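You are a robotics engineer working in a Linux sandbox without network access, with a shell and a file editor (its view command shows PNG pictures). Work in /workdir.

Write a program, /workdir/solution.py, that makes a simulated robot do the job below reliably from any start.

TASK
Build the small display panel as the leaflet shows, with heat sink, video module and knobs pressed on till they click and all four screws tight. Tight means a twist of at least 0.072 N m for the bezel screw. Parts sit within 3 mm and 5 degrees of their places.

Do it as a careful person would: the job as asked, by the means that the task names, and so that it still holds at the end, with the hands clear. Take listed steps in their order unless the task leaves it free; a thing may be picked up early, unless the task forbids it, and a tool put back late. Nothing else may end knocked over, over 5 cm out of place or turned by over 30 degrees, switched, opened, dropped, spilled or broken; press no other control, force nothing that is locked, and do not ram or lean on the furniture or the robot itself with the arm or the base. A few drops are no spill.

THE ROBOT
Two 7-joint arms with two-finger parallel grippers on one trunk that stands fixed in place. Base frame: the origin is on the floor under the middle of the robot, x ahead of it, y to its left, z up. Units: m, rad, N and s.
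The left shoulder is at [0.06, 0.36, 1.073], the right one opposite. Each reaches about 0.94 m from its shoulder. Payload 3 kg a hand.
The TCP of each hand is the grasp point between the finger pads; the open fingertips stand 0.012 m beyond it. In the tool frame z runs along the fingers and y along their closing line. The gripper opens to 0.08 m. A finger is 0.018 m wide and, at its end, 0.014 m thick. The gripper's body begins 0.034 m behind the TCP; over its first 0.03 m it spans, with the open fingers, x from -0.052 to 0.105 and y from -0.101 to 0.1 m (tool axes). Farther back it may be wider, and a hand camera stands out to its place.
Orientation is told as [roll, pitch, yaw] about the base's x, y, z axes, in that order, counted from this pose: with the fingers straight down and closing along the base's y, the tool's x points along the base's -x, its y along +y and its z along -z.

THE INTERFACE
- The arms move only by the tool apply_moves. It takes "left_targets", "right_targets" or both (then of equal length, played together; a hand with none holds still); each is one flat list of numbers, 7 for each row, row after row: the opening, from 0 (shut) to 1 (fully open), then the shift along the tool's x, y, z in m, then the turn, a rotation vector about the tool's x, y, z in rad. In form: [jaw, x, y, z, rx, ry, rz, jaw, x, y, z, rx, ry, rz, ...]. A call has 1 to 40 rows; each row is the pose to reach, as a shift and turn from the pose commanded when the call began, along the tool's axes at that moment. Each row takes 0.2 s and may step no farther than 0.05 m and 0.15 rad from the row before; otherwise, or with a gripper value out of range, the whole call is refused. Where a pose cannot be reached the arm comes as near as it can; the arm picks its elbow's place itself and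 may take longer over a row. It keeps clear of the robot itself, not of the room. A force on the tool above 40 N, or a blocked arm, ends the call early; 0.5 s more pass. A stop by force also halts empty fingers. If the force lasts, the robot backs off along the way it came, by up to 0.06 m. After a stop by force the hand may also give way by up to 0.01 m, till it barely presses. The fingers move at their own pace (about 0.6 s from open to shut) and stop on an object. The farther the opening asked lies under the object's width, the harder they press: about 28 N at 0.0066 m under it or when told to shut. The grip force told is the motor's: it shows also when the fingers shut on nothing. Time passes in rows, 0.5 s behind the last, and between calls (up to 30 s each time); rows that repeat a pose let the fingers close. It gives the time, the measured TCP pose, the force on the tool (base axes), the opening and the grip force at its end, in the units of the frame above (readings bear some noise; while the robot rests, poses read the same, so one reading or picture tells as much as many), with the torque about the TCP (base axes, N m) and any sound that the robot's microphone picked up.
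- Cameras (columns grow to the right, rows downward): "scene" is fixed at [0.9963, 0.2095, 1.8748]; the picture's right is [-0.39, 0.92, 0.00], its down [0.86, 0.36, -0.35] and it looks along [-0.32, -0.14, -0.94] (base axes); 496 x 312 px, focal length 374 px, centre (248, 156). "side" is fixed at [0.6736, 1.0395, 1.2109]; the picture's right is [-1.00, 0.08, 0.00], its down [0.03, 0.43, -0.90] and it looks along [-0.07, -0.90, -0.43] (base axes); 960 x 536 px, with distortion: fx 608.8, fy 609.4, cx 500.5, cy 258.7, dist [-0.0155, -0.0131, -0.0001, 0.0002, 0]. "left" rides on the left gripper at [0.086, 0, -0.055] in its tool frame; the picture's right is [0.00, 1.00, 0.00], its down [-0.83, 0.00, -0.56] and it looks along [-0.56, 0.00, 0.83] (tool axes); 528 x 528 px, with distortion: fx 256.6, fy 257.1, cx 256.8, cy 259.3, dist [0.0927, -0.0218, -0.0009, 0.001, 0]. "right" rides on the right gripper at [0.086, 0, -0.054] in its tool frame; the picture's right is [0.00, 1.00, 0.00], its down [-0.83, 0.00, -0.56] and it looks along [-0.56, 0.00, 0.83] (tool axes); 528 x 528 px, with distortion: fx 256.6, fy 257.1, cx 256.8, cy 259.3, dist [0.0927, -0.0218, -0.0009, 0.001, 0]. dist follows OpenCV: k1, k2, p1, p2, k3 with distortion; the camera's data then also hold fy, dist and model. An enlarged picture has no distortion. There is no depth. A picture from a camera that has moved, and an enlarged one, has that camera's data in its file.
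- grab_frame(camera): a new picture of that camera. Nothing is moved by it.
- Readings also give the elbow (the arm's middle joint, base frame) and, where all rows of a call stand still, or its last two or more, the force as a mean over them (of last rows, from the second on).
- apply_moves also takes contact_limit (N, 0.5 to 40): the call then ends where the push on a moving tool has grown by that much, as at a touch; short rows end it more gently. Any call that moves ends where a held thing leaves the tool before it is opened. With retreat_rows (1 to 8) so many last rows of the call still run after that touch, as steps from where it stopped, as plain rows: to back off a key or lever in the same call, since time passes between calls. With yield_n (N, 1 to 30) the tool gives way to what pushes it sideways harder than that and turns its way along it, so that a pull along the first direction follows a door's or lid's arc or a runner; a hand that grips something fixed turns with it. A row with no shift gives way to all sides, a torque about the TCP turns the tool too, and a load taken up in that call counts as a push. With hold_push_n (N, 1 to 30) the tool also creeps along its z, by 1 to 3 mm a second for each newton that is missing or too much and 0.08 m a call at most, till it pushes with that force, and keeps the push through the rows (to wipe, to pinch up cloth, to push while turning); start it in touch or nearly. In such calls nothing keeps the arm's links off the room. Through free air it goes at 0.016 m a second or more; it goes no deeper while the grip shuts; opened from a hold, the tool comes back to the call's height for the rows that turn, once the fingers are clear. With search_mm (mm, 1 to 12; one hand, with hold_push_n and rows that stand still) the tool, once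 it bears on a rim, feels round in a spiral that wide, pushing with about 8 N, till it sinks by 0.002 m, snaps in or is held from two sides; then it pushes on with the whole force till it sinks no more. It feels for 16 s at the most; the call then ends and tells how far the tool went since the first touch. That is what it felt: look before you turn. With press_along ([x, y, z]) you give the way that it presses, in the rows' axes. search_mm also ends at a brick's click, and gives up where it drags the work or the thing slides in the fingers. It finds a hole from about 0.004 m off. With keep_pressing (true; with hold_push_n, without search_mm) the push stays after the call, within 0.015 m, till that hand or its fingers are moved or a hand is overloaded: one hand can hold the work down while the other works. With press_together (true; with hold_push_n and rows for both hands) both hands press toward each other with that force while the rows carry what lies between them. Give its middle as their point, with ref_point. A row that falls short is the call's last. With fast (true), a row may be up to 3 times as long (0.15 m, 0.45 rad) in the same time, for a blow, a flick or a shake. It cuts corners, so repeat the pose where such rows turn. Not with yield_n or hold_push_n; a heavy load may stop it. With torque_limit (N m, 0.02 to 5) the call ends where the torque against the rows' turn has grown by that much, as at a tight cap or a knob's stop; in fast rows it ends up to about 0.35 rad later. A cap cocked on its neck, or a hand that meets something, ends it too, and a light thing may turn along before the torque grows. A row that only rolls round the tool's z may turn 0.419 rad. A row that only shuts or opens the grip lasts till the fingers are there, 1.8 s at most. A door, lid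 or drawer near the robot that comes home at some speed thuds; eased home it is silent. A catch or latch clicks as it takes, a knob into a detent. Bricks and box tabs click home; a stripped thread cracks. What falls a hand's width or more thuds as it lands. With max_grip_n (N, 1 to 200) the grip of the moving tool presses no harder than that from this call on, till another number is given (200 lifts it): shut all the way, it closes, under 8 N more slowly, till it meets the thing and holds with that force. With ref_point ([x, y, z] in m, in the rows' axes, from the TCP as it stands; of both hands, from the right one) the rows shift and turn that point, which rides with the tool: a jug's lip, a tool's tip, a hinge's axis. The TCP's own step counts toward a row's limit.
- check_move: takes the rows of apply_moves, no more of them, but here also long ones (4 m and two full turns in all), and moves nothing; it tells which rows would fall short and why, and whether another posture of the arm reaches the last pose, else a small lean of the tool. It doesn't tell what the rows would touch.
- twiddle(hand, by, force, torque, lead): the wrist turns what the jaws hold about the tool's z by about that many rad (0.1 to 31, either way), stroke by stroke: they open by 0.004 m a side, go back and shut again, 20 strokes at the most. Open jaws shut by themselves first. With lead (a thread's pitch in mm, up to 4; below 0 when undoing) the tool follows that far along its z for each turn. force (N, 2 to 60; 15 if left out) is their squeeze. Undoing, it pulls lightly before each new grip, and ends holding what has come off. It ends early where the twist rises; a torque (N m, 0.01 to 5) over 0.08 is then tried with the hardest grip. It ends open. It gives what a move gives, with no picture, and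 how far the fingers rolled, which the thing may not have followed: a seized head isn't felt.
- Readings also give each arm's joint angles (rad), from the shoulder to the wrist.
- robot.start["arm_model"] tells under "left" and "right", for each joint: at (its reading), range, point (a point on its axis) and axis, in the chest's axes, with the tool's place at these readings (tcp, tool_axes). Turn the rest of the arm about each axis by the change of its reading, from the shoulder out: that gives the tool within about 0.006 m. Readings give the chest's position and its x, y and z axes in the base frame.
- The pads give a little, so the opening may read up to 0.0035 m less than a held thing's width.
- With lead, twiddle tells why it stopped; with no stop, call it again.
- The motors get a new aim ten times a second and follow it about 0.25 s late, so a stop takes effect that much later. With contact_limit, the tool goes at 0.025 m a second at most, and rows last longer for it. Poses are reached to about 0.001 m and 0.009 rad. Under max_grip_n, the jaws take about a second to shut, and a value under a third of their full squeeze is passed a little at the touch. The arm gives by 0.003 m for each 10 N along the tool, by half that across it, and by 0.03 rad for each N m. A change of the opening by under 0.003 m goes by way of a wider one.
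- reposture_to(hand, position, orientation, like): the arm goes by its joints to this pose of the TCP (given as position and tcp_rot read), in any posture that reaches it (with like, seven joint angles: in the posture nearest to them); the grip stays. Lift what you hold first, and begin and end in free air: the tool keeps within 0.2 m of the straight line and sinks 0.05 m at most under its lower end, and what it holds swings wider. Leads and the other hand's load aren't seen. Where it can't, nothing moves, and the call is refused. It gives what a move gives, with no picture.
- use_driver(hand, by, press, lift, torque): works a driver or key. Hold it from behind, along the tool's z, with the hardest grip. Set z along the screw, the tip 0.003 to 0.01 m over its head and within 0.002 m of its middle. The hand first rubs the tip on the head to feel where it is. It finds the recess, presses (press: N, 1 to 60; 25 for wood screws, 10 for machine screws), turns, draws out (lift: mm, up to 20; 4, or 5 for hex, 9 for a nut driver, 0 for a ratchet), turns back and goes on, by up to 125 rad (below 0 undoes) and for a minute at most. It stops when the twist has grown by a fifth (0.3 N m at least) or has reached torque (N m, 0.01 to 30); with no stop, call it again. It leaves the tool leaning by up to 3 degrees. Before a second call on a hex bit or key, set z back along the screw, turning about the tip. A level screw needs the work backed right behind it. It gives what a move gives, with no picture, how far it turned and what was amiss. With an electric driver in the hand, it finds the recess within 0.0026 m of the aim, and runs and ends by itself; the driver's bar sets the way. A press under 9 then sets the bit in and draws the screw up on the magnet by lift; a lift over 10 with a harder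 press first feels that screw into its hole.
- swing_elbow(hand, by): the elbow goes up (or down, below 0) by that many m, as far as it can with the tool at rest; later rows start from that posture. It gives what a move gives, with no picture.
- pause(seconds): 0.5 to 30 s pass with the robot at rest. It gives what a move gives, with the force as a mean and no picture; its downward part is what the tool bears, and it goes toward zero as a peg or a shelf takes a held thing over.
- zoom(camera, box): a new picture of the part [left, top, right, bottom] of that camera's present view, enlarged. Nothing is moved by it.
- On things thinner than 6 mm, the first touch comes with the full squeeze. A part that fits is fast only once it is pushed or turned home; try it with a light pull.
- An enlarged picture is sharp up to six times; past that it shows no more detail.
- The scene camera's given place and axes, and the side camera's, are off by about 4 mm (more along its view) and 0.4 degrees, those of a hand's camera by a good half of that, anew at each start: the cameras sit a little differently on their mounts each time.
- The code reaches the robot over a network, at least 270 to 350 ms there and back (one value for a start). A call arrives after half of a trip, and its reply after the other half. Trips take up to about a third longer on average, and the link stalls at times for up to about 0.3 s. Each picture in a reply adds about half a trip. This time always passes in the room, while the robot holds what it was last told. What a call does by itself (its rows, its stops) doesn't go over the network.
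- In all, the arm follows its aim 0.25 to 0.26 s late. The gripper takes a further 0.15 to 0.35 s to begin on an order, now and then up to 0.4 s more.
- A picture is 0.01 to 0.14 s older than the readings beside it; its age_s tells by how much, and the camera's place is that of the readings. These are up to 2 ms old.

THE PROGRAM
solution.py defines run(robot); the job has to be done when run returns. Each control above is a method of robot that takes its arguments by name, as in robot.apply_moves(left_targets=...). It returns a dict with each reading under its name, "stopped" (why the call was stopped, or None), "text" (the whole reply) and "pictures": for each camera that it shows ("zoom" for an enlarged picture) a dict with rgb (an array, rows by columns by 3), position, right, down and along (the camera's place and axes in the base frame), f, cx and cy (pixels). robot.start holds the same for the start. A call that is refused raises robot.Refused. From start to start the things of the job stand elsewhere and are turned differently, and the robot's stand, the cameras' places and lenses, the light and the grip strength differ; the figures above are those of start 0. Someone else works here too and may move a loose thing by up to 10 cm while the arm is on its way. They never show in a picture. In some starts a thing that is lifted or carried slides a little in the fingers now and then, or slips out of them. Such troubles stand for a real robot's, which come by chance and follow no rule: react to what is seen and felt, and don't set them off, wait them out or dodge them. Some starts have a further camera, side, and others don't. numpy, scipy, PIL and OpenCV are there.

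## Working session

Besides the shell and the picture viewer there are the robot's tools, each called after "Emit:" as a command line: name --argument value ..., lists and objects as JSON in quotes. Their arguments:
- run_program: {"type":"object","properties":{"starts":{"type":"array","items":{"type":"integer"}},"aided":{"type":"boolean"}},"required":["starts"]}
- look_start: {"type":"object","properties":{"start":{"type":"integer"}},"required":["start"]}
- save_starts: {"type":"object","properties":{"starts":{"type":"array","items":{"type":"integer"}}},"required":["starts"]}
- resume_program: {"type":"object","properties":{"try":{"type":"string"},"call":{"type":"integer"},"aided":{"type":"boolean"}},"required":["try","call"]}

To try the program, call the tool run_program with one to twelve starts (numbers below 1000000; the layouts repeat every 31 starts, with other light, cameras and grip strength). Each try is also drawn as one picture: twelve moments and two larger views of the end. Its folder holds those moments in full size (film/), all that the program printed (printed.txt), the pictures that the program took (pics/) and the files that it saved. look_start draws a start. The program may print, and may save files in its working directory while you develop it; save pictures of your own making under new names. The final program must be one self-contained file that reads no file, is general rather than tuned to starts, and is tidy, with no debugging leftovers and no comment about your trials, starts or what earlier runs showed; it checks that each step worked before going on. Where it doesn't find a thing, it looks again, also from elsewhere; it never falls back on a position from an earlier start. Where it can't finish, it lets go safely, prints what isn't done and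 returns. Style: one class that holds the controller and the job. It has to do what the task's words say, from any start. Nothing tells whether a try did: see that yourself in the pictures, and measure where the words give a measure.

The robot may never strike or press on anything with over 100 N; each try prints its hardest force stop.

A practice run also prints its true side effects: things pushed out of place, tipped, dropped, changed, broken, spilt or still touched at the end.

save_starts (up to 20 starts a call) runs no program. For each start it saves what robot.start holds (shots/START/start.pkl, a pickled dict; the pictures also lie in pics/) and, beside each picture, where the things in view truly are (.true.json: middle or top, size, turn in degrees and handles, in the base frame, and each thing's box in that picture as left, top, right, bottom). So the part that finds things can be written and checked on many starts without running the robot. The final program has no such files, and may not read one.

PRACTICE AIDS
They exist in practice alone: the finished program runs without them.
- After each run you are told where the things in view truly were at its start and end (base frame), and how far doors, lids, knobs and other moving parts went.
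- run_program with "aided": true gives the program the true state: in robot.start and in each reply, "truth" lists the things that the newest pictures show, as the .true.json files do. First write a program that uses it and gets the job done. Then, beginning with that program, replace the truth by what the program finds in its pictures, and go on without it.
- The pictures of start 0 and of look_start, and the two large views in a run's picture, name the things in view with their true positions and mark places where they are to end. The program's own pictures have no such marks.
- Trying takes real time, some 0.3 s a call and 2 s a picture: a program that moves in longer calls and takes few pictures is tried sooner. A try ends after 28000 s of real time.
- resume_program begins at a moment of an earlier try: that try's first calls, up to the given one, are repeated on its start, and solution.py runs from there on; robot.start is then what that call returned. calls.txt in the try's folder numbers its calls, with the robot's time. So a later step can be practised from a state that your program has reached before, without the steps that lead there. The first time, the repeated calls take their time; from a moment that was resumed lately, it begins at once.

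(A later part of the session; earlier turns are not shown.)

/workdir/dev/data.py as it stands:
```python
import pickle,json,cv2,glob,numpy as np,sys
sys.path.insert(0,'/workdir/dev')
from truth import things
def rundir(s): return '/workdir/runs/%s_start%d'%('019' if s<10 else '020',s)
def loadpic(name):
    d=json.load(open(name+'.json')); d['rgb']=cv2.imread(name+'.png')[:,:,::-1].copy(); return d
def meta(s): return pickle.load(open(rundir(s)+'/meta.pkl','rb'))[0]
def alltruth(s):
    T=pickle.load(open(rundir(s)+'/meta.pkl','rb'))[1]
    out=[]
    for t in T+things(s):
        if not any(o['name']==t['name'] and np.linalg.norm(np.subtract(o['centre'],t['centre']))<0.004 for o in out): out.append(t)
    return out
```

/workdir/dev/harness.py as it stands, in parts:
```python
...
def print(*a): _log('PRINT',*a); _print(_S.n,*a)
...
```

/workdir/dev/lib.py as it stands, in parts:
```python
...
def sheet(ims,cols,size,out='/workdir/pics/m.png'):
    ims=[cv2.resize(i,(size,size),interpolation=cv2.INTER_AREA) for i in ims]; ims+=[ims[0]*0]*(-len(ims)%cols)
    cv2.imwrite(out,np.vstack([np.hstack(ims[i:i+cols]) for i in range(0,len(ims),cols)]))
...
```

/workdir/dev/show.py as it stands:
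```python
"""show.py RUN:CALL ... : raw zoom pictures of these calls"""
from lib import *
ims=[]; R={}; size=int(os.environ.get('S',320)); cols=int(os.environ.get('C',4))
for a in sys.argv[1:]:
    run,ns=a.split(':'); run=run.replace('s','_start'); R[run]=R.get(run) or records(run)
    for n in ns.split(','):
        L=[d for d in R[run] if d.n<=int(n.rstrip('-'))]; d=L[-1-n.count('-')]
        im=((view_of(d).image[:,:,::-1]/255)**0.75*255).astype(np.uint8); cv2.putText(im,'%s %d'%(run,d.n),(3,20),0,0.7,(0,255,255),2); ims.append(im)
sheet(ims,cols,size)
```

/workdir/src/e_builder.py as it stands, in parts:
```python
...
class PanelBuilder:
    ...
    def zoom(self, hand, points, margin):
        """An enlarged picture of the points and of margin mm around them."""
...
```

Emit:
run_program --starts '[105,93,94,95,96,97,98,99,100,101,102,103]'

```text
start 105: the program ran to its end; ended at 1051 s after 559 calls; force stops 0; side effects: none; picture: runs/041_start105/film.png
truly, at the start (base frame, m): main board middle [0.65, 0.324, 0.758], turned -91.0 degrees; round speaker middle [0.622, -0.139, 0.747], turned 87.0 degrees; display module middle [0.73, 0.323, 0.758], turned -91.0 degrees; panel bezel middle [0.859, 0.349, 0.762], turned -85.0 degrees; heat sink middle [0.624, -0.075, 0.746], turned 68.0 degrees; video module middle [0.616, -0.24, 0.748], turned -176.0 degrees; bezel screw middle [0.723, -0.437, 0.748], turned 24.0 degrees; bezel screw middle [0.812, -0.302, 0.748], turned -121.0 degrees; bezel screw middle [0.591, -0.189, 0.748], turned 159.0 degrees; bezel screw middle [0.627, -0.427, 0.748], turned -26.0 degrees; control knob middle [0.875, -0.158, 0.749], turned -50.0 degrees; control knob middle [0.667, -0.496, 0.749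], turned 142.0 degrees; display rest middle [0.69, 0.324, 0.746], turned -91.0 degrees; small parts board middle [0.705, -0.29, 0.745], turned -90.0 degrees; panel housing middle [0.795, 0.04, 0.784], turned -90.0 degrees; bezel rest middle [0.859, 0.349, 0.749], turned -85.0 degrees
truly, at the end (base frame, m): main board middle [0.795, 0.062, 0.768], turned -90.0 degrees; round speaker middle [0.795, -0.01, 0.765], turned 99.0 degrees; display module middle [0.795, 0.04, 0.789], turned -91.0 degrees; panel bezel middle [0.795, 0.04, 0.797], turned -90.0 degrees; heat sink middle [0.796, 0.08, 0.774], turned 0.0 degrees; video module middle [0.795, 0.039, 0.772], turned -90.0 degrees; bezel screw middle [0.836, -0.069, 0.801], turned -140.0 degrees; bezel screw middle [0.838, 0.149, 0.801], turned -152.0 degrees; bezel screw middle [0.754, 0.15, 0.801], turned 59.0 degrees; control knob middle [0.875, -0.158, 0.749], turned -50.0 degrees; control knob middle [0.667, -0.496, 0.749], turned 142.0 degrees; display rest middle [0.69, 0.324, 0.746], turned -91.0 degrees; small parts board middle [0.705, -0.29, 0.745], turned -90.0 degrees; bezel rest middle [0.859, 0.349, 0.749], turned -85.0 degrees
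truly, parts that move: way bar (green end pushed in: it drives in; red: o slides from -5 (shut) to 5 (open) mm: 5 at the start, 5 to 5 on the way, 5 at the end; electric cross screwdriver shaft turns from 0 (shut) to 360 (open) degrees: 0 at the start, 0 to 0 on the way, 0 at the end
114 Setback: the sink has moved
118 Setback: the sink is not where it was
465 Setback: no hand can grip the driver
469 Setback: no hand can grip the driver
473 Setback: no hand can grip the driver
477 Setback: no hand can grip the driver
481 Setback: no hand can grip the driver
485 Setback: no hand can grip the driver
489 Setback: no hand can grip the driver
493 Setback: no hand can grip the driver
497 Setback: no hand can grip the driver
501 Setback: no hand can grip the driver
505 Setback: no hand can grip the driver
509 Setback: no hand can grip the driver
513 Setback: no hand can grip the driver
517 Setback: no hand can grip the driver
521 Setback: no hand can grip the driver
525 Setback: no hand can grip the driver
529 Setback: no hand can grip the driver
533 Setback: no hand can grip the driver
537 Setback: no hand can grip the driver
541 Setback: no hand can grip the driver
545 Setback: no hand can grip the driver
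549 Setback: no hand can grip the driver
553 Setback: no hand can grip the driver
557 Setback: no hand can grip the driver
557 GAVE UP 
559 Not done: tighten screw 1, tighten screw 2, tighten screw 3, tighten screw 4, put the driver back, fit knob 1, fit knob 2
559 END pictures 173 real 1629 cpu 245

start 93: the program ran to its end; ended at 1164 s after 641 calls; force stops 0; side effects: none; picture: runs/041_start93/film.png
truly, at the start (base frame, m): main board middle [0.611, 0.381, 0.758], turned -98.0 degrees; round speaker middle [0.551, -0.069, 0.747], turned -165.0 degrees; display module middle [0.69, 0.37, 0.758], turned -98.0 degrees; panel bezel middle [0.83, 0.459, 0.762], turned -84.0 degrees; heat sink middle [0.561, -0.269, 0.752], turned -49.0 degrees; video module middle [0.631, -0.03, 0.747], turned -123.0 degrees; bezel screw middle [0.701, -0.425, 0.748], turned -65.0 degrees; bezel screw middle [0.557, 0.06, 0.748], turned 27.0 degrees; bezel screw middle [0.73, -0.394, 0.748], turned -153.0 degrees; bezel screw middle [0.554, -0.379, 0.748], turned 143.0 degrees; control knob middle [0.693, -0.285, 0.76], turned 97.0 degrees; control knob middle [0.628, -0.463, 0.749], turned -59.0 degrees; small parts board middle [0.656, -0.224, 0.745], turned -83.0 degrees; electric cross screwdriver middle [0.863, -0.252, 0.899], turned -71.0 degrees; display rest middle [0.65, 0.376, 0.746], turned -98.0 degrees; way bar (green end pushed in: it drives in; red: o middle [0.859, -0.254, 0.848], slid to 0.005 (shut -0.005, open 0.005)
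truly, at the end (base frame, m): main board middle [0.745, 0.112, 0.768], turned -90.0 degrees; round speaker middle [0.745, 0.039, 0.765], turned -146.0 degrees; display module middle [0.745, 0.09, 0.789], turned -90.0 degrees; panel bezel middle [0.745, 0.09, 0.797], turned -90.0 degrees; heat sink middle [0.745, 0.13, 0.774], turned 89.0 degrees; video module middle [0.745, 0.089, 0.772], turned -91.0 degrees; bezel screw middle [0.703, -0.019, 0.797], turned -110.0 degrees; bezel screw middle [0.788, 0.199, 0.797], turned -109.0 degrees; bezel screw middle [0.787, -0.019, 0.797], turned 146.0 degrees; bezel screw middle [0.704, 0.199, 0.797], turned 61.0 degrees; control knob middle [0.745, -0.008, 0.811], turned 126.0 degrees; control knob middle [0.746, 0.188, 0.811], turned -51.0 degrees; display rest middle [0.65, 0.376, 0.746], turned -98.0 degrees; bezel rest middle [0.83, 0.459, 0.749], turned -84.0 degrees; electric cross screwdriver middle [0.864, -0.253, 0.899], turned -71.0 degrees; way bar (green end pushed in: it drives in; red: o middle [0.858, -0.254, 0.849], slid to 0.005 (shut -0.005, open 0.005)
truly, parts that move: way bar (green end pushed in: it drives in; red: o slides from -5 (shut) to 5 (open) mm: 5 at the start, 5 to 5 on the way, 5 at the end; electric cross screwdriver shaft turns from 0 (shut) to 360 (open) degrees: 0 at the start, -8482.7 to 0 on the way, -8482.7 at the end
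290 Setback: the screw slipped out of the fingers
318 Setback: the screw slipped out of the fingers
641 The panel is built.
641 END pictures 169 real 1754 cpu 151

start 94: the program ran to its end; ended at 1066 s after 580 calls; force stops 0; side effects: none; picture: runs/041_start94/film.png
truly, at the start (base frame, m): main board middle [0.597, 0.409, 0.758], turned -89.0 degrees; round speaker middle [0.674, -0.082, 0.747], turned -19.0 degrees; display module middle [0.677, 0.41, 0.758], turned -89.0 degrees; panel bezel middle [0.819, 0.398, 0.762], turned -100.0 degrees; heat sink middle [0.607, 0.062, 0.746], turned 113.0 degrees; video module middle [0.639, -0.443, 0.747], turned 77.0 degrees; bezel screw middle [0.541, -0.187, 0.748], turned 76.0 degrees; bezel screw middle [0.65, 0.045, 0.748], turned -165.0 degrees; bezel screw middle [0.549, -0.007, 0.748], turned 162.0 degrees; bezel screw middle [0.678, -0.379, 0.748], turned -24.0 degrees; control knob middle [0.604, -0.222, 0.76], turned -43.0 degrees; control knob middle [0.614, -0.043, 0.749], turned 24.0 degrees; small parts board middle [0.655, -0.24, 0.745], turned -90.0 degrees; display rest middle [0.637, 0.409, 0.746], turned -89.0 degrees; panel housing middle [0.745, 0.09, 0.784], turned -90.0 degrees; electric cross screwdriver middle [0.92, -0.207, 0.899], turned -82.0 degrees
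truly, at the end (base frame, m): main board middle [0.746, 0.113, 0.768], turned -90.0 degrees; round speaker middle [0.746, 0.04, 0.765], turned -8.0 degrees; display module middle [0.745, 0.091, 0.789], turned -90.0 degrees; panel bezel middle [0.746, 0.091, 0.797], turned -90.0 degrees; heat sink middle [0.746, 0.131, 0.774], turned -180.0 degrees; video module middle [0.746, 0.09, 0.772], turned 90.0 degrees; bezel screw middle [0.704, -0.019, 0.797], turned 15.0 degrees; bezel screw middle [0.788, -0.019, 0.797], turned -88.0 degrees; bezel screw middle [0.787, 0.199, 0.797], turned 141.0 degrees; control knob middle [0.745, -0.008, 0.811], turned -27.0 degrees; control knob middle [0.745, 0.188, 0.811], turned 72.0 degrees; display rest middle [0.637, 0.409, 0.746], turned -89.0 degrees; bezel rest middle [0.819, 0.398, 0.749], turned -100.0 degrees; small parts board middle [0.655, -0.24, 0.745], turned -90.0 degrees
truly, parts that move: way bar (green end pushed in: it drives in; red: o slides from -5 (shut) to 5 (open) mm: 5 at the start, 5 to 5 on the way, 5 at the end; electric cross screwdriver shaft turns from 0 (shut) to 360 (open) degrees: 0 at the start, -7979.2 to 0 on the way, -7979.2 at the end
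580 The panel is built.
580 END pictures 141 real 1654 cpu 130

start 95: the program ran to its end; ended at 1153 s after 638 calls; force stops 0; side effects: none; picture: runs/041_start95/film.png
truly, at the start (base frame, m): main board middle [0.56, 0.25, 0.758], turned -96.0 degrees; round speaker middle [0.511, -0.254, 0.747], turned 87.0 degrees; display module middle [0.639, 0.242, 0.758], turned -96.0 degrees; panel bezel middle [0.803, 0.296, 0.762], turned -100.0 degrees; heat sink middle [0.577, -0.219, 0.746], turned -115.0 degrees; video module middle [0.512, -0.546, 0.747], turned -161.0 degrees; bezel screw middle [0.52, -0.069, 0.748], turned 70.0 degrees; bezel screw middle [0.536, -0.148, 0.748], turned 48.0 degrees; bezel screw middle [0.592, -0.092, 0.748], turned 96.0 degrees; bezel screw middle [0.481, -0.384, 0.748], turned 177.0 degrees; control knob middle [0.666, -0.299, 0.76], turned -18.0 degrees; control knob middle [0.716, -0.531, 0.749], turned -173.0 degrees; display rest middle [0.599, 0.246, 0.746], turned -96.0 degrees; panel housing middle [0.695, -0.06, 0.784], turned -90.0 degrees; electric cross screwdriver middle [0.831, -0.34, 0.899], turned -75.0 degrees; small parts board middle [0.605, -0.39, 0.745], turned -90.0 degrees
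truly, at the end (base frame, m): main board middle [0.695, -0.037, 0.768], turned -90.0 degrees; round speaker middle [0.694, -0.11, 0.765], turned 83.0 degrees; display module middle [0.695, -0.059, 0.789], turned -91.0 degrees; panel bezel middle [0.695, -0.06, 0.797], turned -91.0 degrees; heat sink middle [0.695, -0.019, 0.774], turned -89.0 degrees; video module middle [0.695, -0.06, 0.772], turned -90.0 degrees; bezel screw middle [0.653, -0.168, 0.797], turned -14.0 degrees; bezel screw middle [0.738, 0.049, 0.797], turned -11.0 degrees; bezel screw middle [0.737, -0.169, 0.797], turned 67.0 degrees; bezel screw middle [0.654, 0.05, 0.797], turned 42.0 degrees; control knob middle [0.695, -0.157, 0.811], turned -4.0 degrees; control knob middle [0.696, 0.039, 0.811], turned -126.0 degrees; small parts board middle [0.605, -0.39, 0.745], turned -90.0 degrees; electric cross screwdriver middle [0.833, -0.337, 0.899], turned -75.0 degrees; way bar (green end pushed in: it drives in; red: o middle [0.828, -0.34, 0.849], slid to 0.005 (shut -0.005, open 0.005); cross screwdriver middle [0.737, -0.338, 0.755], turned -89.0 degrees
truly, parts that move: way bar (green end pushed in: it drives in; red: o slides from -5 (shut) to 5 (open) mm: 5 at the start, 5 to 5 on the way, 5 at the end; electric cross screwdriver shaft turns from 0 (shut) to 360 (open) degrees: 0 at the start, -7939.4 to 0 on the way, -7939.4 at the end
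367 Setback: the screw has moved
371 Setback: the screw is not where it was
638 The panel is built.
638 END pictures 169 real 1782 cpu 201

start 96: the program ran to its end; ended at 1111 s after 599 calls; force stops 0; side effects: none; picture: runs/041_start96/film.png
truly, at the start (base frame, m): main board middle [0.613, 0.341, 0.758], turned -90.0 degrees; round speaker middle [0.595, -0.355, 0.758], turned 18.0 degrees; display module middle [0.693, 0.342, 0.758], turned -90.0 degrees; panel bezel middle [0.82, 0.359, 0.762], turned -84.0 degrees; heat sink middle [0.571, 0.026, 0.746], turned -56.0 degrees; video module middle [0.552, -0.17, 0.747], turned -40.0 degrees; bezel screw middle [0.616, 0.017, 0.748], turned 72.0 degrees; bezel screw middle [0.567, -0.024, 0.748], turned 70.0 degrees; bezel screw middle [0.748, -0.463, 0.748], turned -149.0 degrees; bezel screw middle [0.775, -0.477, 0.748], turned 172.0 degrees; control knob middle [0.661, -0.314, 0.76], turned -80.0 degrees; control knob middle [0.666, -0.129, 0.749], turned 167.0 degrees; small parts board middle [0.655, -0.29, 0.745], turned -90.0 degrees; panel housing middle [0.745, 0.04, 0.784], turned -90.0 degrees; cross screwdriver middle [0.799, -0.268, 0.755], turned -97.0 degrees; display rest middle [0.653, 0.341, 0.746], turned -90.0 degrees
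truly, at the end (base frame, m): main board middle [0.746, 0.062, 0.768], turned -90.0 degrees; round speaker middle [0.745, -0.011, 0.765], turned 44.0 degrees; display module middle [0.745, 0.04, 0.789], turned -90.0 degrees; panel bezel middle [0.746, 0.039, 0.797], turned -90.0 degrees; heat sink middle [0.746, 0.08, 0.774], turned -90.0 degrees; video module middle [0.746, 0.039, 0.772], turned -90.0 degrees; bezel screw middle [0.787, 0.149, 0.797], turned -44.0 degrees; bezel screw middle [0.787, -0.069, 0.797], turned -16.0 degrees; bezel screw middle [0.703, -0.069, 0.797], turned 173.0 degrees; bezel screw middle [0.703, 0.149, 0.797], turned 95.0 degrees; control knob middle [0.745, 0.138, 0.811], turned -82.0 degrees; control knob middle [0.745, -0.058, 0.811], turned 174.0 degrees; display rest middle [0.653, 0.341, 0.746], turned -90.0 degrees; small parts board middle [0.655, -0.29, 0.745], turned -90.0 degrees; bezel rest middle [0.82, 0.359, 0.749], turned -84.0 degrees; electric cross screwdriver middle [0.904, -0.296, 0.899], turned -74.0 degrees
truly, parts that move: way bar (green end pushed in: it drives in; red: o slides from -5 (shut) to 5 (open) mm: 5 at the start, 5 to 5 on the way, 5 at the end; electric cross screwdriver shaft turns from 0 (shut) to 360 (open) degrees: 0 at the start, -8641.6 to 0 on the way, -8641.6 at the end
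99 Setback: the board slipped out of the fingers
360 Setback: the screw slipped out of the fingers
599 The panel is built.
599 END pictures 151 real 1660 cpu 132

start 97: the program ran to its end; ended at 1163 s after 629 calls; force stops 0; side effects: none; picture: runs/041_start97/film.png
truly, at the start (base frame, m): main board middle [0.628, 0.363, 0.758], turned -91.0 degrees; round speaker middle [0.552, -0.465, 0.747], turned 169.0 degrees; display module middle [0.708, 0.361, 0.758], turned -91.0 degrees; panel bezel middle [0.85, 0.314, 0.762], turned -87.0 degrees; heat sink middle [0.865, -0.038, 0.746], turned -167.0 degrees; video module middle [0.619, -0.124, 0.747], turned -140.0 degrees; bezel screw middle [0.546, -0.166, 0.748], turned 114.0 degrees; bezel screw middle [0.572, -0.105, 0.748], turned 83.0 degrees; bezel screw middle [0.815, -0.493, 0.748], turned 45.0 degrees; bezel screw middle [0.538, -0.07, 0.748], turned -116.0 degrees; control knob middle [0.544, -0.309, 0.749], turned -84.0 degrees; control knob middle [0.699, -0.407, 0.76], turned -16.0 degrees; panel housing middle [0.745, -0.01, 0.784], turned -90.0 degrees; small parts board middle [0.655, -0.34, 0.745], turned -90.0 degrees; display rest middle [0.668, 0.362, 0.746], turned -91.0 degrees; cross screwdriver middle [0.831, -0.284, 0.755], turned -99.0 degrees
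truly, at the end (base frame, m): main board middle [0.745, 0.011, 0.768], turned -90.0 degrees; round speaker middle [0.745, -0.061, 0.765], turned -152.0 degrees; display module middle [0.745, -0.01, 0.789], turned -90.0 degrees; panel bezel middle [0.745, -0.011, 0.797], turned -90.0 degrees; heat sink middle [0.745, 0.029, 0.774], turned -90.0 degrees; video module middle [0.745, -0.012, 0.772], turned -90.0 degrees; bezel screw middle [0.703, -0.119, 0.797], turned 25.0 degrees; bezel screw middle [0.787, -0.119, 0.797], turned -1.0 degrees; bezel screw middle [0.704, 0.099, 0.797], turned 12.0 degrees; bezel screw middle [0.788, 0.099, 0.797], turned -168.0 degrees; control knob middle [0.745, -0.108, 0.811], turned -51.0 degrees; control knob middle [0.745, 0.088, 0.811], turned 6.0 degrees; display rest middle [0.668, 0.362, 0.746], turned -91.0 degrees; small parts board middle [0.655, -0.34, 0.745], turned -90.0 degrees
truly, parts that move: way bar (green end pushed in: it drives in; red: o slides from -5 (shut) to 5 (open) mm: 5 at the start, 5 to 5 on the way, 5 at the end; electric cross screwdriver shaft turns from 0 (shut) to 360 (open) degrees: 0 at the start, -7940.6 to 0 on the way, -7940.6 at the end
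629 The panel is built.
629 END pictures 156 real 1800 cpu 151

start 98: the program ran to its end; ended at 1486 s after 754 calls; force stops 0; side effects: none; picture: runs/041_start98/film.png
truly, at the start (base frame, m): main board middle [0.608, 0.364, 0.758], turned -86.0 degrees; round speaker middle [0.607, -0.407, 0.755], turned 150.0 degrees; display module middle [0.688, 0.37, 0.758], turned -86.0 degrees; panel bezel middle [0.869, 0.406, 0.762], turned -78.0 degrees; heat sink middle [0.566, -0.059, 0.746], turned -129.0 degrees; video module middle [0.631, -0.172, 0.748], turned 91.0 degrees; bezel screw middle [0.566, 0.08, 0.748], turned -99.0 degrees; bezel screw middle [0.736, -0.149, 0.743], turned 98.0 degrees; bezel screw middle [0.559, -0.228, 0.748], turned 64.0 degrees; bezel screw middle [0.653, -0.063, 0.748], turned 145.0 degrees; control knob middle [0.659, -0.272, 0.76], turned 165.0 degrees; control knob middle [0.57, -0.481, 0.749], turned 155.0 degrees; display rest middle [0.648, 0.367, 0.746], turned -86.0 degrees; bezel rest middle [0.869, 0.406, 0.749], turned -78.0 degrees; panel housing middle [0.745, 0.04, 0.784], turned -90.0 degrees
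truly, at the end (base frame, m): main board middle [0.745, 0.062, 0.768], turned -90.0 degrees; round speaker middle [0.745, -0.012, 0.765], turned 143.0 degrees; display module middle [0.746, 0.039, 0.789], turned -90.0 degrees; panel bezel middle [0.745, 0.039, 0.797], turned -90.0 degrees; heat sink middle [0.745, 0.08, 0.774], turned -90.0 degrees; video module middle [0.745, 0.039, 0.772], turned 89.0 degrees; bezel screw middle [0.788, 0.148, 0.797], turned 156.0 degrees; bezel screw middle [0.704, 0.149, 0.797], turned -91.0 degrees; bezel screw middle [0.703, -0.069, 0.797], turned 55.0 degrees; bezel screw middle [0.787, -0.07, 0.797], turned 167.0 degrees; control knob middle [0.745, -0.058, 0.811], turned -166.0 degrees; control knob middle [0.746, 0.138, 0.811], turned 161.0 degrees; display rest middle [0.648, 0.367, 0.746], turned -86.0 degrees; small parts board middle [0.655, -0.29, 0.745], turned -90.0 degrees; electric cross screwdriver middle [0.895, -0.277, 0.899], turned -106.0 degrees; cross screwdriver middle [0.78, -0.314, 0.755], turned -93.0 degrees
truly, parts that move: way bar (green end pushed in: it drives in; red: o slides from -5 (shut) to 5 (open) mm: 5 at the start, 5 to 5 on the way, 5 at the end; electric cross screwdriver shaft turns from 0 (shut) to 360 (open) degrees: 0 at the start, -9759.2 to 0 on the way, -9759.2 at the end
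16 Setback: the housing is not to be seen
29 Setback: the housing is not to be seen
42 Setback: the housing is not to be seen
55 Setback: the housing is not to be seen
68 Setback: the housing is not to be seen
81 Setback: the housing is not to be seen
94 Setback: the housing is not to be seen
181 Setback: the screw has moved
475 Setback: the screw is not where it was
754 The panel is built.
754 END pictures 199 real 2132 cpu 290

start 99: the program ran to its end; ended at 1494 s after 815 calls; force stops 0; side effects: none; picture: runs/041_start99/film.png
truly, at the start (base frame, m): main board middle [0.618, 0.405, 0.758], turned -92.0 degrees; round speaker middle [0.621, 0.026, 0.747], turned 40.0 degrees; display module middle [0.698, 0.402, 0.758], turned -92.0 degrees; panel bezel middle [0.837, 0.467, 0.762], turned -87.0 degrees; heat sink middle [0.856, -0.091, 0.746], turned 136.0 degrees; video module middle [0.613, -0.047, 0.747], turned 108.0 degrees; bezel screw middle [0.574, -0.105, 0.748], turned 145.0 degrees; bezel screw middle [0.73, -0.424, 0.748], turned -131.0 degrees; bezel screw middle [0.663, -0.467, 0.748], turned -21.0 degrees; bezel screw middle [0.764, -0.284, 0.748], turned 92.0 degrees; control knob middle [0.895, 0.086, 0.749], turned -35.0 degrees; control knob middle [0.733, -0.115, 0.749], turned 166.0 degrees; small parts board middle [0.655, -0.24, 0.745], turned -90.0 degrees; display rest middle [0.658, 0.403, 0.746], turned -92.0 degrees; panel housing middle [0.745, 0.09, 0.784], turned -90.0 degrees; cross screwdriver middle [0.838, -0.252, 0.755], turned -109.0 degrees
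truly, at the end (base frame, m): main board middle [0.745, 0.113, 0.768], turned -90.0 degrees; round speaker middle [0.745, 0.04, 0.765], turned -15.0 degrees; display module middle [0.745, 0.091, 0.789], turned -90.0 degrees; panel bezel middle [0.745, 0.09, 0.797], turned -90.0 degrees; heat sink middle [0.745, 0.131, 0.774], turned 90.0 degrees; video module middle [0.745, 0.09, 0.772], turned 90.0 degrees; bezel screw middle [0.703, -0.019, 0.797], turned -154.0 degrees; bezel screw middle [0.703, 0.199, 0.801], turned -4.0 degrees; control knob middle [0.895, 0.086, 0.749], turned -35.0 degrees; control knob middle [0.733, -0.115, 0.749], turned 166.0 degrees; display rest middle [0.658, 0.403, 0.746], turned -92.0 degrees; bezel rest middle [0.837, 0.467, 0.749], turned -87.0 degrees; small parts board middle [0.655, -0.24, 0.745], turned -90.0 degrees
truly, parts that move: way bar (green end pushed in: it drives in; red: o slides from -5 (shut) to 5 (open) mm: 5 at the start, 5 to 5 on the way, 5 at the end; electric cross screwdriver shaft turns from 0 (shut) to 360 (open) degrees: 0 at the start, -4030.9 to 0 on the way, -4030.9 at the end
530 Setback: the bit is not to be seen over the screw
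542 Setback: the bit is not to be seen over the screw
554 Setback: the bit is not to be seen over the screw
566 Setback: the bit is not to be seen over the screw
579 Setback: the bit is not to be seen over the screw
591 Setback: the bit is not to be seen over the screw
604 Setback: the bit is not to be seen over the screw
616 Setback: the bit is not to be seen over the screw
628 Setback: the bit is not to be seen over the screw
641 Setback: the bit is not to be seen over the screw
653 Setback: the bit is not to be seen over the screw
665 Setback: the bit is not to be seen over the screw
677 Setback: the bit is not to be seen over the screw
689 Setback: the bit is not to be seen over the screw
702 Setback: the bit is not to be seen over the screw
714 Setback: the bit is not to be seen over the screw
726 Setback: the bit is not to be seen over the screw
738 Setback: the bit is not to be seen over the screw
750 Setback: the bit is not to be seen over the screw
763 Setback: the bit is not to be seen over the screw
776 Setback: the bit is not to be seen over the screw
788 Setback: the bit is not to be seen over the screw
800 Setback: the bit is not to be seen over the screw
800 GAVE UP 
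815 Not done: tighten screw 2, tighten screw 3, tighten screw 4, put the driver back, fit knob 1, fit knob 2
815 END pictures 199 real 2245 cpu 195

start 100: the program ran to its end; ended at 1281 s after 628 calls; force stops 0; side effects: none; picture: runs/041_start100/film.png
truly, at the start (base frame, m): main board middle [0.643, 0.404, 0.758], turned -85.0 degrees; round speaker middle [0.678, -0.107, 0.747], turned 62.0 degrees; display module middle [0.722, 0.411, 0.758], turned -85.0 degrees; panel bezel middle [0.861, 0.404, 0.762], turned -82.0 degrees; heat sink middle [0.607, 0.077, 0.746], turned -106.0 degrees; video module middle [0.753, -0.24, 0.753], turned -90.0 degrees; bezel screw middle [0.686, 0.085, 0.748], turned -11.0 degrees; bezel screw middle [0.603, -0.313, 0.748], turned -4.0 degrees; bezel screw middle [0.759, -0.379, 0.748], turned 22.0 degrees; bezel screw middle [0.709, -0.399, 0.748], turned -117.0 degrees; control knob middle [0.655, 0.022, 0.749], turned -177.0 degrees; control knob middle [0.85, -0.099, 0.749], turned 177.0 degrees; small parts board middle [0.705, -0.24, 0.745], turned -90.0 degrees; display rest middle [0.682, 0.407, 0.746], turned -85.0 degrees; cross screwdriver middle [0.84, -0.241, 0.755], turned -79.0 degrees; electric cross screwdriver middle [0.937, -0.111, 0.899], turned -86.0 degrees
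truly, at the end (base frame, m): main board middle [0.795, 0.113, 0.768], turned -90.0 degrees; round speaker middle [0.795, 0.04, 0.765], turned 57.0 degrees; display module middle [0.795, 0.091, 0.789], turned -90.0 degrees; panel bezel middle [0.796, 0.09, 0.797], turned -90.0 degrees; heat sink middle [0.795, 0.131, 0.774], turned -90.0 degrees; video module middle [0.795, 0.09, 0.772], turned -91.0 degrees; bezel screw middle [0.837, 0.2, 0.797], turned -125.0 degrees; bezel screw middle [0.753, -0.018, 0.797], turned -33.0 degrees; bezel screw middle [0.753, 0.2, 0.797], turned -62.0 degrees; bezel screw middle [0.837, -0.018, 0.797], turned 137.0 degrees; control knob middle [0.795, 0.189, 0.811], turned 165.0 degrees; control knob middle [0.795, -0.007, 0.811], turned 81.0 degrees; display rest middle [0.682, 0.407, 0.746], turned -85.0 degrees; bezel rest middle [0.861, 0.404, 0.749], turned -82.0 degrees; small parts board middle [0.705, -0.24, 0.745], turned -90.0 degrees
truly, parts that move: way bar (green end pushed in: it drives in; red: o slides from -5 (shut) to 5 (open) mm: 5 at the start, 5 to 5 on the way, 5 at the end; electric cross screwdriver shaft turns from 0 (shut) to 360 (open) degrees: 0 at the start, -7896 to 0 on the way, -7896 at the end
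116 Setback: the sink has moved
120 Setback: the sink is not where it was
628 The panel is built.
628 END pictures 158 real 1987 cpu 270

start 101: the program ran to its end; ended at 1483 s after 786 calls; force stops 0; side effects: none; picture: runs/041_start101/film.png
truly, at the start (base frame, m): main board middle [0.543, 0.364, 0.758], turned -92.0 degrees; round speaker middle [0.495, -0.298, 0.747], turned 13.0 degrees; display module middle [0.623, 0.36, 0.758], turned -92.0 degrees; panel bezel middle [0.745, 0.331, 0.762], turned -92.0 degrees; heat sink middle [0.57, -0.104, 0.746], turned -25.0 degrees; video module middle [0.788, -0.129, 0.747], turned 157.0 degrees; bezel screw middle [0.59, 0.025, 0.748], turned 109.0 degrees; bezel screw middle [0.535, 0.008, 0.748], turned 61.0 degrees; bezel screw middle [0.499, -0.077, 0.748], turned 174.0 degrees; bezel screw middle [0.733, -0.463, 0.748], turned 33.0 degrees; control knob middle [0.638, -0.437, 0.749], turned -48.0 degrees; control knob middle [0.518, -0.132, 0.749], turned -180.0 degrees; display rest middle [0.583, 0.362, 0.746], turned -92.0 degrees; electric cross screwdriver middle [0.814, -0.308, 0.899], turned -83.0 degrees; bezel rest middle [0.745, 0.331, 0.749], turned -92.0 degrees; way bar (green end pushed in: it drives in; red: o middle [0.809, -0.309, 0.848], slid to 0.005 (shut -0.005, open 0.005)
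truly, at the end (base frame, m): main board middle [0.696, 0.063, 0.768], turned -90.0 degrees; round speaker middle [0.695, -0.011, 0.765], turned 58.0 degrees; display module middle [0.695, 0.041, 0.789], turned -90.0 degrees; panel bezel middle [0.695, 0.04, 0.797], turned -90.0 degrees; heat sink middle [0.696, 0.081, 0.774], turned 0.0 degrees; video module middle [0.695, 0.04, 0.772], turned -90.0 degrees; bezel screw middle [0.653, -0.068, 0.797], turned -15.0 degrees; bezel screw middle [0.738, 0.149, 0.797], turned -37.0 degrees; bezel screw middle [0.737, -0.069, 0.797], turned 96.0 degrees; bezel screw middle [0.654, 0.15, 0.797], turned 0.0 degrees; control knob middle [0.696, 0.138, 0.811], turned -33.0 degrees; control knob middle [0.695, -0.058, 0.811], turned -172.0 degrees; electric cross screwdriver middle [0.812, -0.309, 0.899], turned -82.0 degrees; display rest middle [0.583, 0.362, 0.746], turned -92.0 degrees; way bar (green end pushed in: it drives in; red: o middle [0.808, -0.309, 0.848], slid to 0.005 (shut -0.005, open 0.005); bezel rest middle [0.745, 0.331, 0.749], turned -92.0 degrees
truly, parts that move: way bar (green end pushed in: it drives in; red: o slides from -5 (shut) to 5 (open) mm: 5 at the start, 5 to 5 on the way, 5 at the end; electric cross screwdriver shaft turns from 0 (shut) to 360 (open) degrees: 0 at the start, -7993.5 to 0 on the way, -7993.5 at the end
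279 Setback: the screw is not where it was
636 Setback: the bit does not land in the screw
786 The panel is built.
786 END pictures 224 real 2235 cpu 346

start 102: the program ran to its end; ended at 1199 s after 585 calls; force stops 0; side effects: none; picture: runs/041_start102/film.png
truly, at the start (base frame, m): main board middle [0.508, 0.35, 0.758], turned -87.0 degrees; round speaker middle [0.446, -0.28, 0.747], turned -78.0 degrees; display module middle [0.588, 0.354, 0.758], turned -87.0 degrees; panel bezel middle [0.733, 0.305, 0.762], turned -82.0 degrees; heat sink middle [0.488, -0.524, 0.746], turned -106.0 degrees; video module middle [0.703, -0.539, 0.747], turned -74.0 degrees; bezel screw middle [0.755, -0.106, 0.748], turned 29.0 degrees; bezel screw middle [0.455, -0.402, 0.748], turned 99.0 degrees; bezel screw middle [0.451, -0.349, 0.748], turned 66.0 degrees; bezel screw middle [0.447, -0.469, 0.748], turned -52.0 degrees; control knob middle [0.482, -0.173, 0.749], turned -83.0 degrees; control knob middle [0.504, -0.257, 0.76], turned 172.0 degrees; electric cross screwdriver middle [0.781, -0.187, 0.899], turned -90.0 degrees; display rest middle [0.548, 0.352, 0.746], turned -87.0 degrees; small parts board middle [0.561, -0.341, 0.745], turned -89.0 degrees; way bar (green end pushed in: it drives in; red: o middle [0.777, -0.187, 0.848], slid to 0.005 (shut -0.005, open 0.005)
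truly, at the end (base frame, m): main board middle [0.645, 0.012, 0.768], turned -90.0 degrees; round speaker middle [0.645, -0.06, 0.765], turned -42.0 degrees; display module middle [0.645, -0.009, 0.789], turned -90.0 degrees; panel bezel middle [0.645, -0.009, 0.797], turned -90.0 degrees; heat sink middle [0.645, 0.03, 0.774], turned 0.0 degrees; video module middle [0.645, -0.011, 0.772], turned -90.0 degrees; bezel screw middle [0.687, -0.119, 0.797], turned 105.0 degrees; bezel screw middle [0.688, 0.099, 0.797], turned 2.0 degrees; bezel screw middle [0.604, 0.099, 0.797], turned -61.0 degrees; control knob middle [0.645, -0.108, 0.811], turned -76.0 degrees; control knob middle [0.646, 0.088, 0.811], turned -156.0 degrees; display rest middle [0.548, 0.352, 0.746], turned -87.0 degrees; small parts board middle [0.561, -0.341, 0.745], turned -89.0 degrees; cross screwdriver middle [0.706, -0.323, 0.755], turned -93.0 degrees; bezel rest middle [0.733, 0.305, 0.749], turned -82.0 degrees; electric cross screwdriver middle [0.782, -0.19, 0.899], turned -89.0 degrees
truly, parts that move: way bar (green end pushed in: it drives in; red: o slides from -5 (shut) to 5 (open) mm: 5 at the start, 5 to 5 on the way, 5 at the end; electric cross screwdriver shaft turns from 0 (shut) to 360 (open) degrees: 0 at the start, -7944.5 to 0 on the way, -7944.5 at the end
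585 The panel is built.
585 END pictures 144 real 2112 cpu 328

start 103: the program ran to its end; ended at 1206 s after 616 calls; force stops 0; side effects: none; picture: runs/041_start103/film.png
truly, at the start (base frame, m): main board middle [0.647, 0.499, 0.758], turned -89.0 degrees; round speaker middle [0.603, -0.257, 0.747], turned -14.0 degrees; display module middle [0.727, 0.5, 0.758], turned -89.0 degrees; panel bezel middle [0.888, 0.424, 0.762], turned -101.0 degrees; heat sink middle [0.635, -0.009, 0.746], turned -100.0 degrees; video module middle [0.716, -0.073, 0.749], turned -90.0 degrees; bezel screw middle [0.585, -0.059, 0.748], turned 17.0 degrees; bezel screw middle [0.604, -0.353, 0.748], turned 42.0 degrees; bezel screw middle [0.597, -0.166, 0.748], turned -32.0 degrees; bezel screw middle [0.684, 0.095, 0.748], turned -164.0 degrees; control knob middle [0.649, 0.164, 0.749], turned -132.0 degrees; control knob middle [0.887, -0.34, 0.749], turned 95.0 degrees; small parts board middle [0.705, -0.19, 0.745], turned -90.0 degrees; display rest middle [0.687, 0.5, 0.746], turned -89.0 degrees; electric cross screwdriver middle [0.918, -0.06, 0.899], turned -89.0 degrees; cross screwdriver middle [0.829, -0.16, 0.755], turned -87.0 degrees
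truly, at the end (base frame, m): main board middle [0.795, 0.161, 0.768], turned -90.0 degrees; round speaker middle [0.795, 0.088, 0.765], turned -104.0 degrees; display module middle [0.795, 0.139, 0.789], turned -90.0 degrees; panel bezel middle [0.795, 0.14, 0.797], turned -90.0 degrees; heat sink middle [0.795, 0.179, 0.774], turned -90.0 degrees; video module middle [0.795, 0.138, 0.772], turned -90.0 degrees; bezel screw middle [0.754, 0.249, 0.797], turned -79.0 degrees; bezel screw middle [0.836, 0.03, 0.797], turned -65.0 degrees; bezel screw middle [0.752, 0.031, 0.797], turned -93.0 degrees; bezel screw middle [0.838, 0.248, 0.797], turned 132.0 degrees; control knob middle [0.796, 0.238, 0.811], turned -148.0 degrees; control knob middle [0.794, 0.042, 0.811], turned 124.0 degrees; display rest middle [0.687, 0.5, 0.746], turned -89.0 degrees; bezel rest middle [0.888, 0.424, 0.749], turned -101.0 degrees
truly, parts that move: way bar (green end pushed in: it drives in; red: o slides from -5 (shut) to 5 (open) mm: 5 at the start, 5 to 5 on the way, 5 at the end; electric cross screwdriver shaft turns from 0 (shut) to 360 (open) degrees: 0 at the start, -7830.4 to 0 on the way, -7830.4 at the end
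296 Setback: the screw is not where it was
616 The panel is built.
616 END pictures 165 real 1845 cpu 198
```

```bash
cd /workdir/dev; ./lg 041_start99 490 560 170; ls ../runs/041_start99/v05[2-4]*; ./lg 041_start98 0 125 170 | head -30; ./lg 041_start105 455 470 170; grep -E "find_large" ../runs/041_start105/log.txt
```

```text
 490  911 sight q0.76 e4.6 [-0.59 -1.18 4.35|-0.0 -0.2 10.6] lean 0 screw (108.0 -42.0 39.2 y107.9 t0.8)  
 492  913    .mv right 2.5 z 1011.5 F [-0.2 -0.1 -3.5] w 42.2  r6 touch 
 494  917    .mv right 2.5 z 1011.4 F [ 0.6  0.1 -2. ] w 42.2  r6 touch 
 494  919 set_bit [-0.2  0.6 -1.6] 
 495  919    .mv right 12 0.15 z 1007.2 F [ 1.3  1.3 -0.2] w 42.2  r25 torque 
 497  926 tighten (True, 'q0.82 e4.1', '(107.8 -42.2 35.5 y94.0 t0.5)', '', '=========', 'saved 497') 
 503  937 has_slid driver False q0.95 e4.4 [0.70 -0.04 -1.98|-0.4 0.5 -0.3]  at [ 32. -32. -25.] 
 510  950 sight q0.92 e6.3 [-1.96 -1.34 0.78|-0.1 0.6 10.0] lean 0 screw (109.0 41.5 38.8 y76.5 t0.6)  
 512  953    .mv right 2.5 z 1011.1 F [ 0.  -0.4 -3. ] w 42.2  r9 touch 
 512  956 set_bit [-0.  -0.4  1.8] 
 513  956    .mv right 12 0.15 z 1007.2 F [1.4 0.9 1. ] w 42.2  r25 torque 
 514  961    .mv right z 1021.0 F [-1.5  0.3 -6.1] w 42.2   
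 515  963 tighten (False, 'q0.16 e-2.6', '(109.0 41.5 40.2 y90.2 t0.1)', '', '=========', 'saved 515') 
 521  973 has_slid driver True q0.95 e4.3 [1.48 0.11 -2.65|-0.3 0.8 -0.1]  at [ 32. -32. -25.] 
 524  975 has_slid driver False q0.97 e4.5 [0.75 0.14 -0.34|0.4 0.3 0.3]  at [ 32. -33. -25.] 
 530  986 !! tighten the bit is not to be seen over the screw
 536  996 has_slid driver False q0.96 e4.5 [0.77 -0.14 -0.27|0.6 0.2 0.6]  at [ 32. -33. -25.] 
 542 1007 !! tighten the bit is not to be seen over the screw
 548 1017 has_slid driver False q0.96 e4.3 [0.91 -0.49 -0.41|0.6 0.3 0.6]  at [ 32. -33. -25.] 
 554 1027 !! tighten the bit is not to be seen over the screw
 560 1037 has_slid driver False q0.95 e4.3 [0.64 -0.46 -0.55|0.9 0.3 0.9]  at [ 32. -33. -25.] 
../runs/041_start99/v0521_driver_0_q94.jpg
../runs/041_start99/v0524_driver_0_q96.jpg
../runs/041_start99/v0530_bit_0_q91.jpg
../runs/041_start99/v0530_bit_1_q91.jpg
../runs/041_start99/v0530_screw_0_q36.jpg
../runs/041_start99/v0530_screw_1_q36.jpg
../runs/041_start99/v0536_driver_0_q96.jpg
../runs/041_start99/v0542_bit_0_q87.jpg
../runs/041_start99/v0542_bit_1_q87.jpg
../runs/041_start99/v0542_screw_0_q35.jpg
../runs/041_start99/v0542_screw_1_q35.jpg
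../runs/041_start99/v0548_driver_0_q95.jpg
  16   28 !! find_housing the housing is not to be seen
  29   51 !! find_housing the housing is not to be seen
  42   74 !! find_housing the housing is not to be seen
  55   97 !! find_housing the housing is not to be seen
  68  120 !! find_housing the housing is not to be seen
  81  143 !! find_housing the housing is not to be seen
  94  166 !! find_housing the housing is not to be seen
 125  225 find_housing ('(744.5 40.1 754.0 y-90.1 t0.0)', '[4.28 -1.96 8.83|0.4 -0.1 -1.1]', '[-0.29 0.06 -1.23|-0.8 0.2 -1.9]', 'saved 125') 
 455  886 look screw left ok q0.80 e5.5 rel (-109.3 -42.2 37.7 y21.9 t0.8)  
 456  886 gauge bezel left q0.93 e7.9 (794.6 39.7 754.0 y-90.3 t0.0) 
 456  886 install ('screw', '=========', 'saved 456') 
 465  906 look driver right ok q0.84 e6.3 rel (280.5 229.3 -8.3 y169.1 t0.6)  
 465  906 plan None 
 465  906 !! tighten no hand can grip the driver
 469  913 look driver right ok q0.87 e6.7 rel (281.2 230.1 -8.9 y168.6 t0.7)  
 469  913 plan None 
 469  913 !! tighten no hand can grip the driver
  56   85 find_large ('leaflet', 'q0.93 e5.9', '(1117.4 141.3 740.0 y-87.9 t0.0)') 
  56   85 find_large ('holder', 'q0.98 e5.4', '(1021.4 -243.5 740.0 y78.7 t0.0)') 
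  56   85 find_large ('tray', 'q0.76 e5.7', '(704.9 -288.8 739.9 y89.9 t0.0)') 
  56   85 find_large ('screwdriver', 'q0.65 e3.6', '(854.4 -383.3 747.7 y65.0 t87.0)') 
  56   85 find_large ('rest', 'q0.92 e7.8', '(689.3 324.1 739.9 y89.2 t0.0)') 
  56   85 find_large ('board', 'q0.96 e7.2', '(649.4 324.8 753.0 y-90.9 t0.0)') 
  56   85 find_large ('display', 'q0.84 e8.8', '(729.6 323.9 752.9 y89.1 t0.0)') 
  56   85 find_large ('bezel', 'q0.86 e11.2', '(858.9 350.0 759.0 y95.2 t0.0)') 
```

```bash
cd /workdir/dev; python3 - <<'E'
from lib import *
f=sorted(glob.glob('/workdir/runs/041_start99/v0530*')+glob.glob('/workdir/runs/041_start99/v0542*'))+sorted(glob.glob('/workdir/runs/041_start98/pics/*zoom.png'))[:4]
print(f); sheet([((cv2.imread(x)/255)**(0.75 if 'png' in x else 1)*255).astype(np.uint8) for x in f],4,380)
E
```

```text
['/workdir/runs/041_start99/v0530_bit_0_q91.jpg', '/workdir/runs/041_start99/v0530_bit_1_q91.jpg', '/workdir/runs/041_start99/v0530_screw_0_q36.jpg', '/workdir/runs/041_start99/v0530_screw_1_q36.jpg', '/workdir/runs/041_start99/v0542_bit_0_q87.jpg', '/workdir/runs/041_start99/v0542_bit_1_q87.jpg', '/workdir/runs/041_start99/v0542_screw_0_q35.jpg', '/workdir/runs/041_start99/v0542_screw_1_q35.jpg', '/workdir/runs/041_start98/pics/007_zoom.png', '/workdir/runs/041_start98/pics/014_zoom.png', '/workdir/runs/041_start98/pics/020_zoom.png', '/workdir/runs/041_start98/pics/024_zoom.png']
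```

View /workdir/pics/m.png

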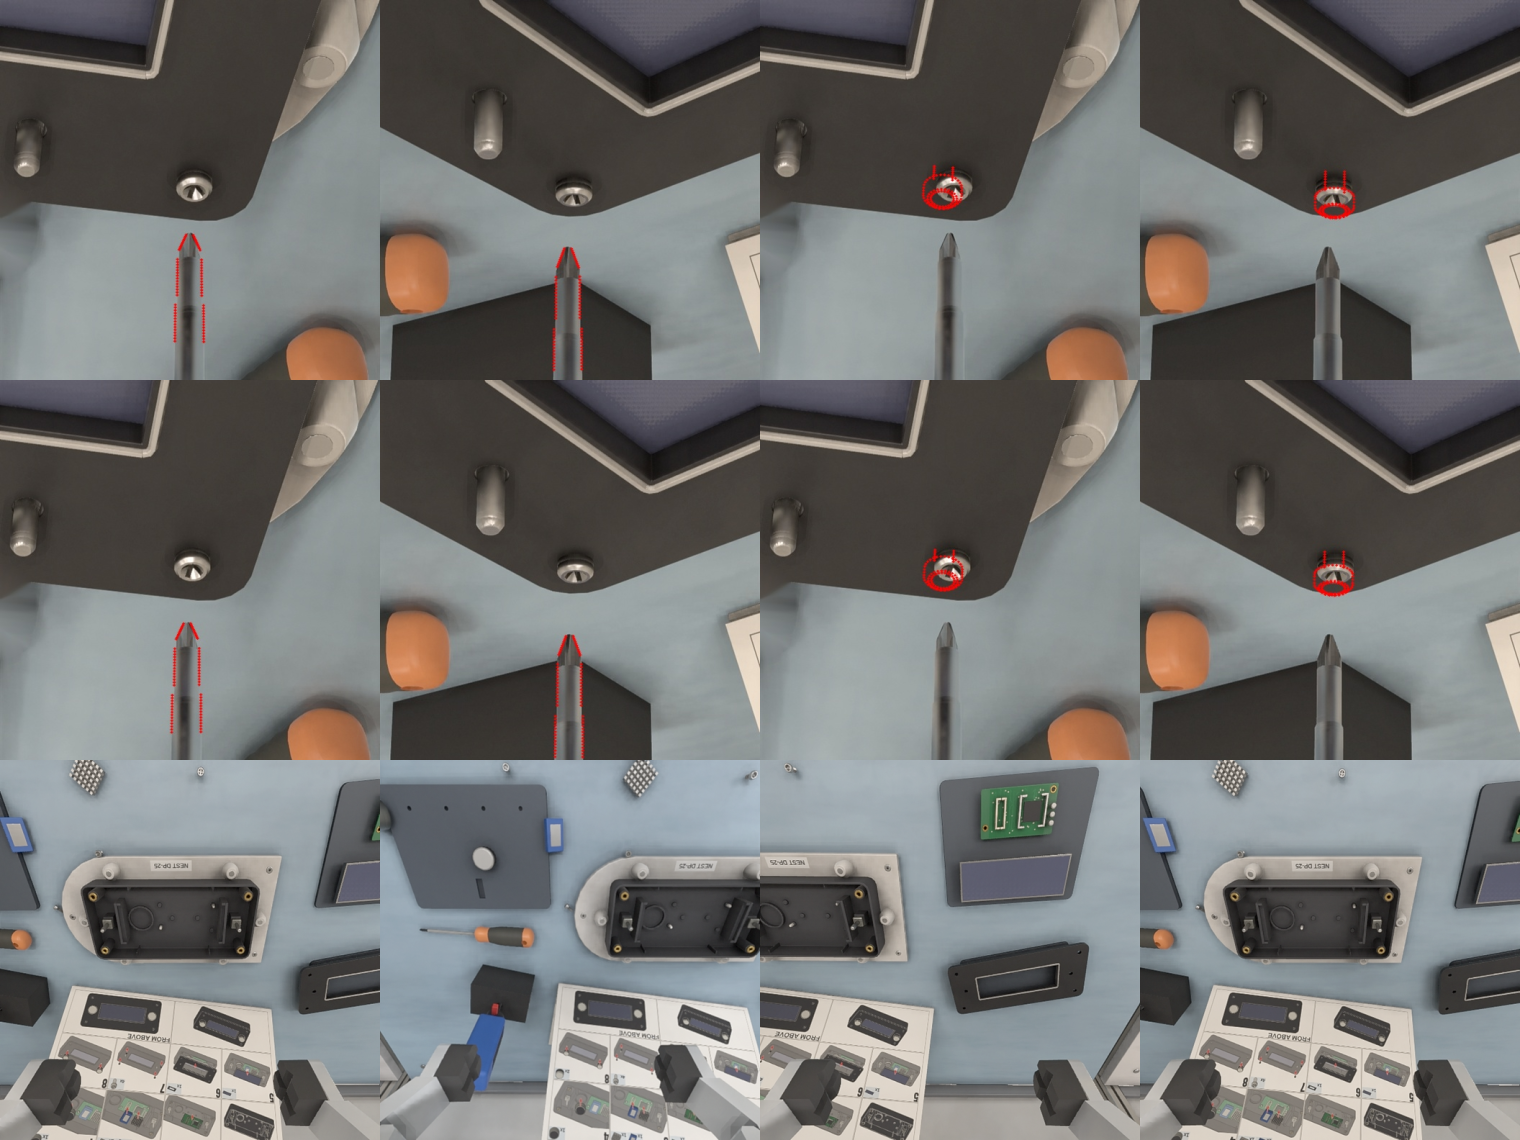

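```bash
cd /workdir/dev; S=400 C=3 python3 show.py 041s99:497,510,515,530-,530 041s101:636; grep -h -E "\.mv (left|right) z" ../runs/04[01]_*/log.txt ../runs/036_*/log.txt | grep "w 4[12]" | head -20; grep -c torque ../runs/04[01]_*/log.txt | tr '\n' ' '; ./lg 041_start101 618 660 170
```

```text
 548 1066    .mv right z 1022.2 F [ 0.2  0.3 -3.4] w 42.1 click  
 491  873    .mv right z 1019.9 F [ 0.6  1.5 -6.6] w 41.8   
 636 1273    .mv right z 1019.1 F [ 1. -1. -6.] w 42.2   
 514  961    .mv right z 1021.0 F [-1.5  0.3 -6.1] w 42.2   
../runs/040_start20/log.txt:0 ../runs/040_start21/log.txt:4 ../runs/040_start22/log.txt:4 ../runs/040_start23/log.txt:4 ../runs/040_start24/log.txt:4 ../runs/040_start25/log.txt:4 ../runs/040_start26/log.txt:4 ../runs/040_start27/log.txt:4 ../runs/040_start28/log.txt:4 ../runs/040_start29/log.txt:4 ../runs/040_start30/log.txt:4 ../runs/041_start100/log.txt:4 ../runs/041_start101/log.txt:4 ../runs/041_start102/log.txt:4 ../runs/041_start103/log.txt:4 ../runs/041_start105/log.txt:0 ../runs/041_start93/log.txt:4 ../runs/041_start94/log.txt:4 ../runs/041_start95/log.txt:4 ../runs/041_start96/log.txt:4 ../runs/041_start97/log.txt:4 ../runs/041_start98/log.txt:4 ../runs/041_start99/log.txt:2  620 1168 has_slid driver False q0.97 e4.5 [1.08 -0.00 -0.48|0.6 0.5 0.5]  at [ 27. -29. -25.] 
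 626 1179 sight q0.92 e6.5 [-1.65 -1.39 0.31|-0.3 0.4 18.0] lean 0 screw (111.3 41.8 37.7 y157.7 t1.8)  
 628 1182    .mv right 2.5 z 1010.4 F [-0.4  0.1 -2.5] w 42.1  r9 touch 
 630 1186    .mv right 2.5 z 1010.9 F [ 1.7  1.2 -2.9] w 42.1  r8 touch 
 632 1189    .mv right 2.5 z 1012.4 F [ 0.6 -0.1 -2.9] w 42.1  r7 touch 
 634 1193    .mv right 2.5 z 1010.5 F [ 1.4  0.3 -2.2] w 42.1  r7 touch 
 636 1197    .mv right 2.5 z 1012.5 F [-0.1 -0.6 -2.4] w 42.1  r6 touch 
 636 1199 !! tighten the bit does not land in the screw
 642 1208 has_slid driver False q0.98 e4.5 [1.33 -0.06 -0.88|0.7 0.5 0.5]  at [ 28. -29. -25.] 
 648 1219 sight q0.92 e6.5 [-1.59 -1.93 0.13|-0.3 0.3 -6.6] lean 0 screw (111.0 42.0 38.1 y163.0 t2.9)  
 650 1221    .mv right 2.5 z 1010.5 F [ 0.2  0.2 -2.6] w 42.1  r10 touch 
 650 1224 set_bit [ 0.2 -0.6  1.8] 
 651 1224    .mv right 12 0.15 z 1005.6 F [-0.4 -0.2 -1.6] w 42.1  r25 torque 
 653 1232 tighten (True, 'q0.64 e2.4', '(111.2 41.9 33.6 y99.0 t0.5)', '', '=========', 'saved 653') 
 658 1242 has_slid driver False q0.94 e4.3 [2.46 0.20 -1.48|1.3 0.8 1.7]  at [ 35. -20. -25.] 
```

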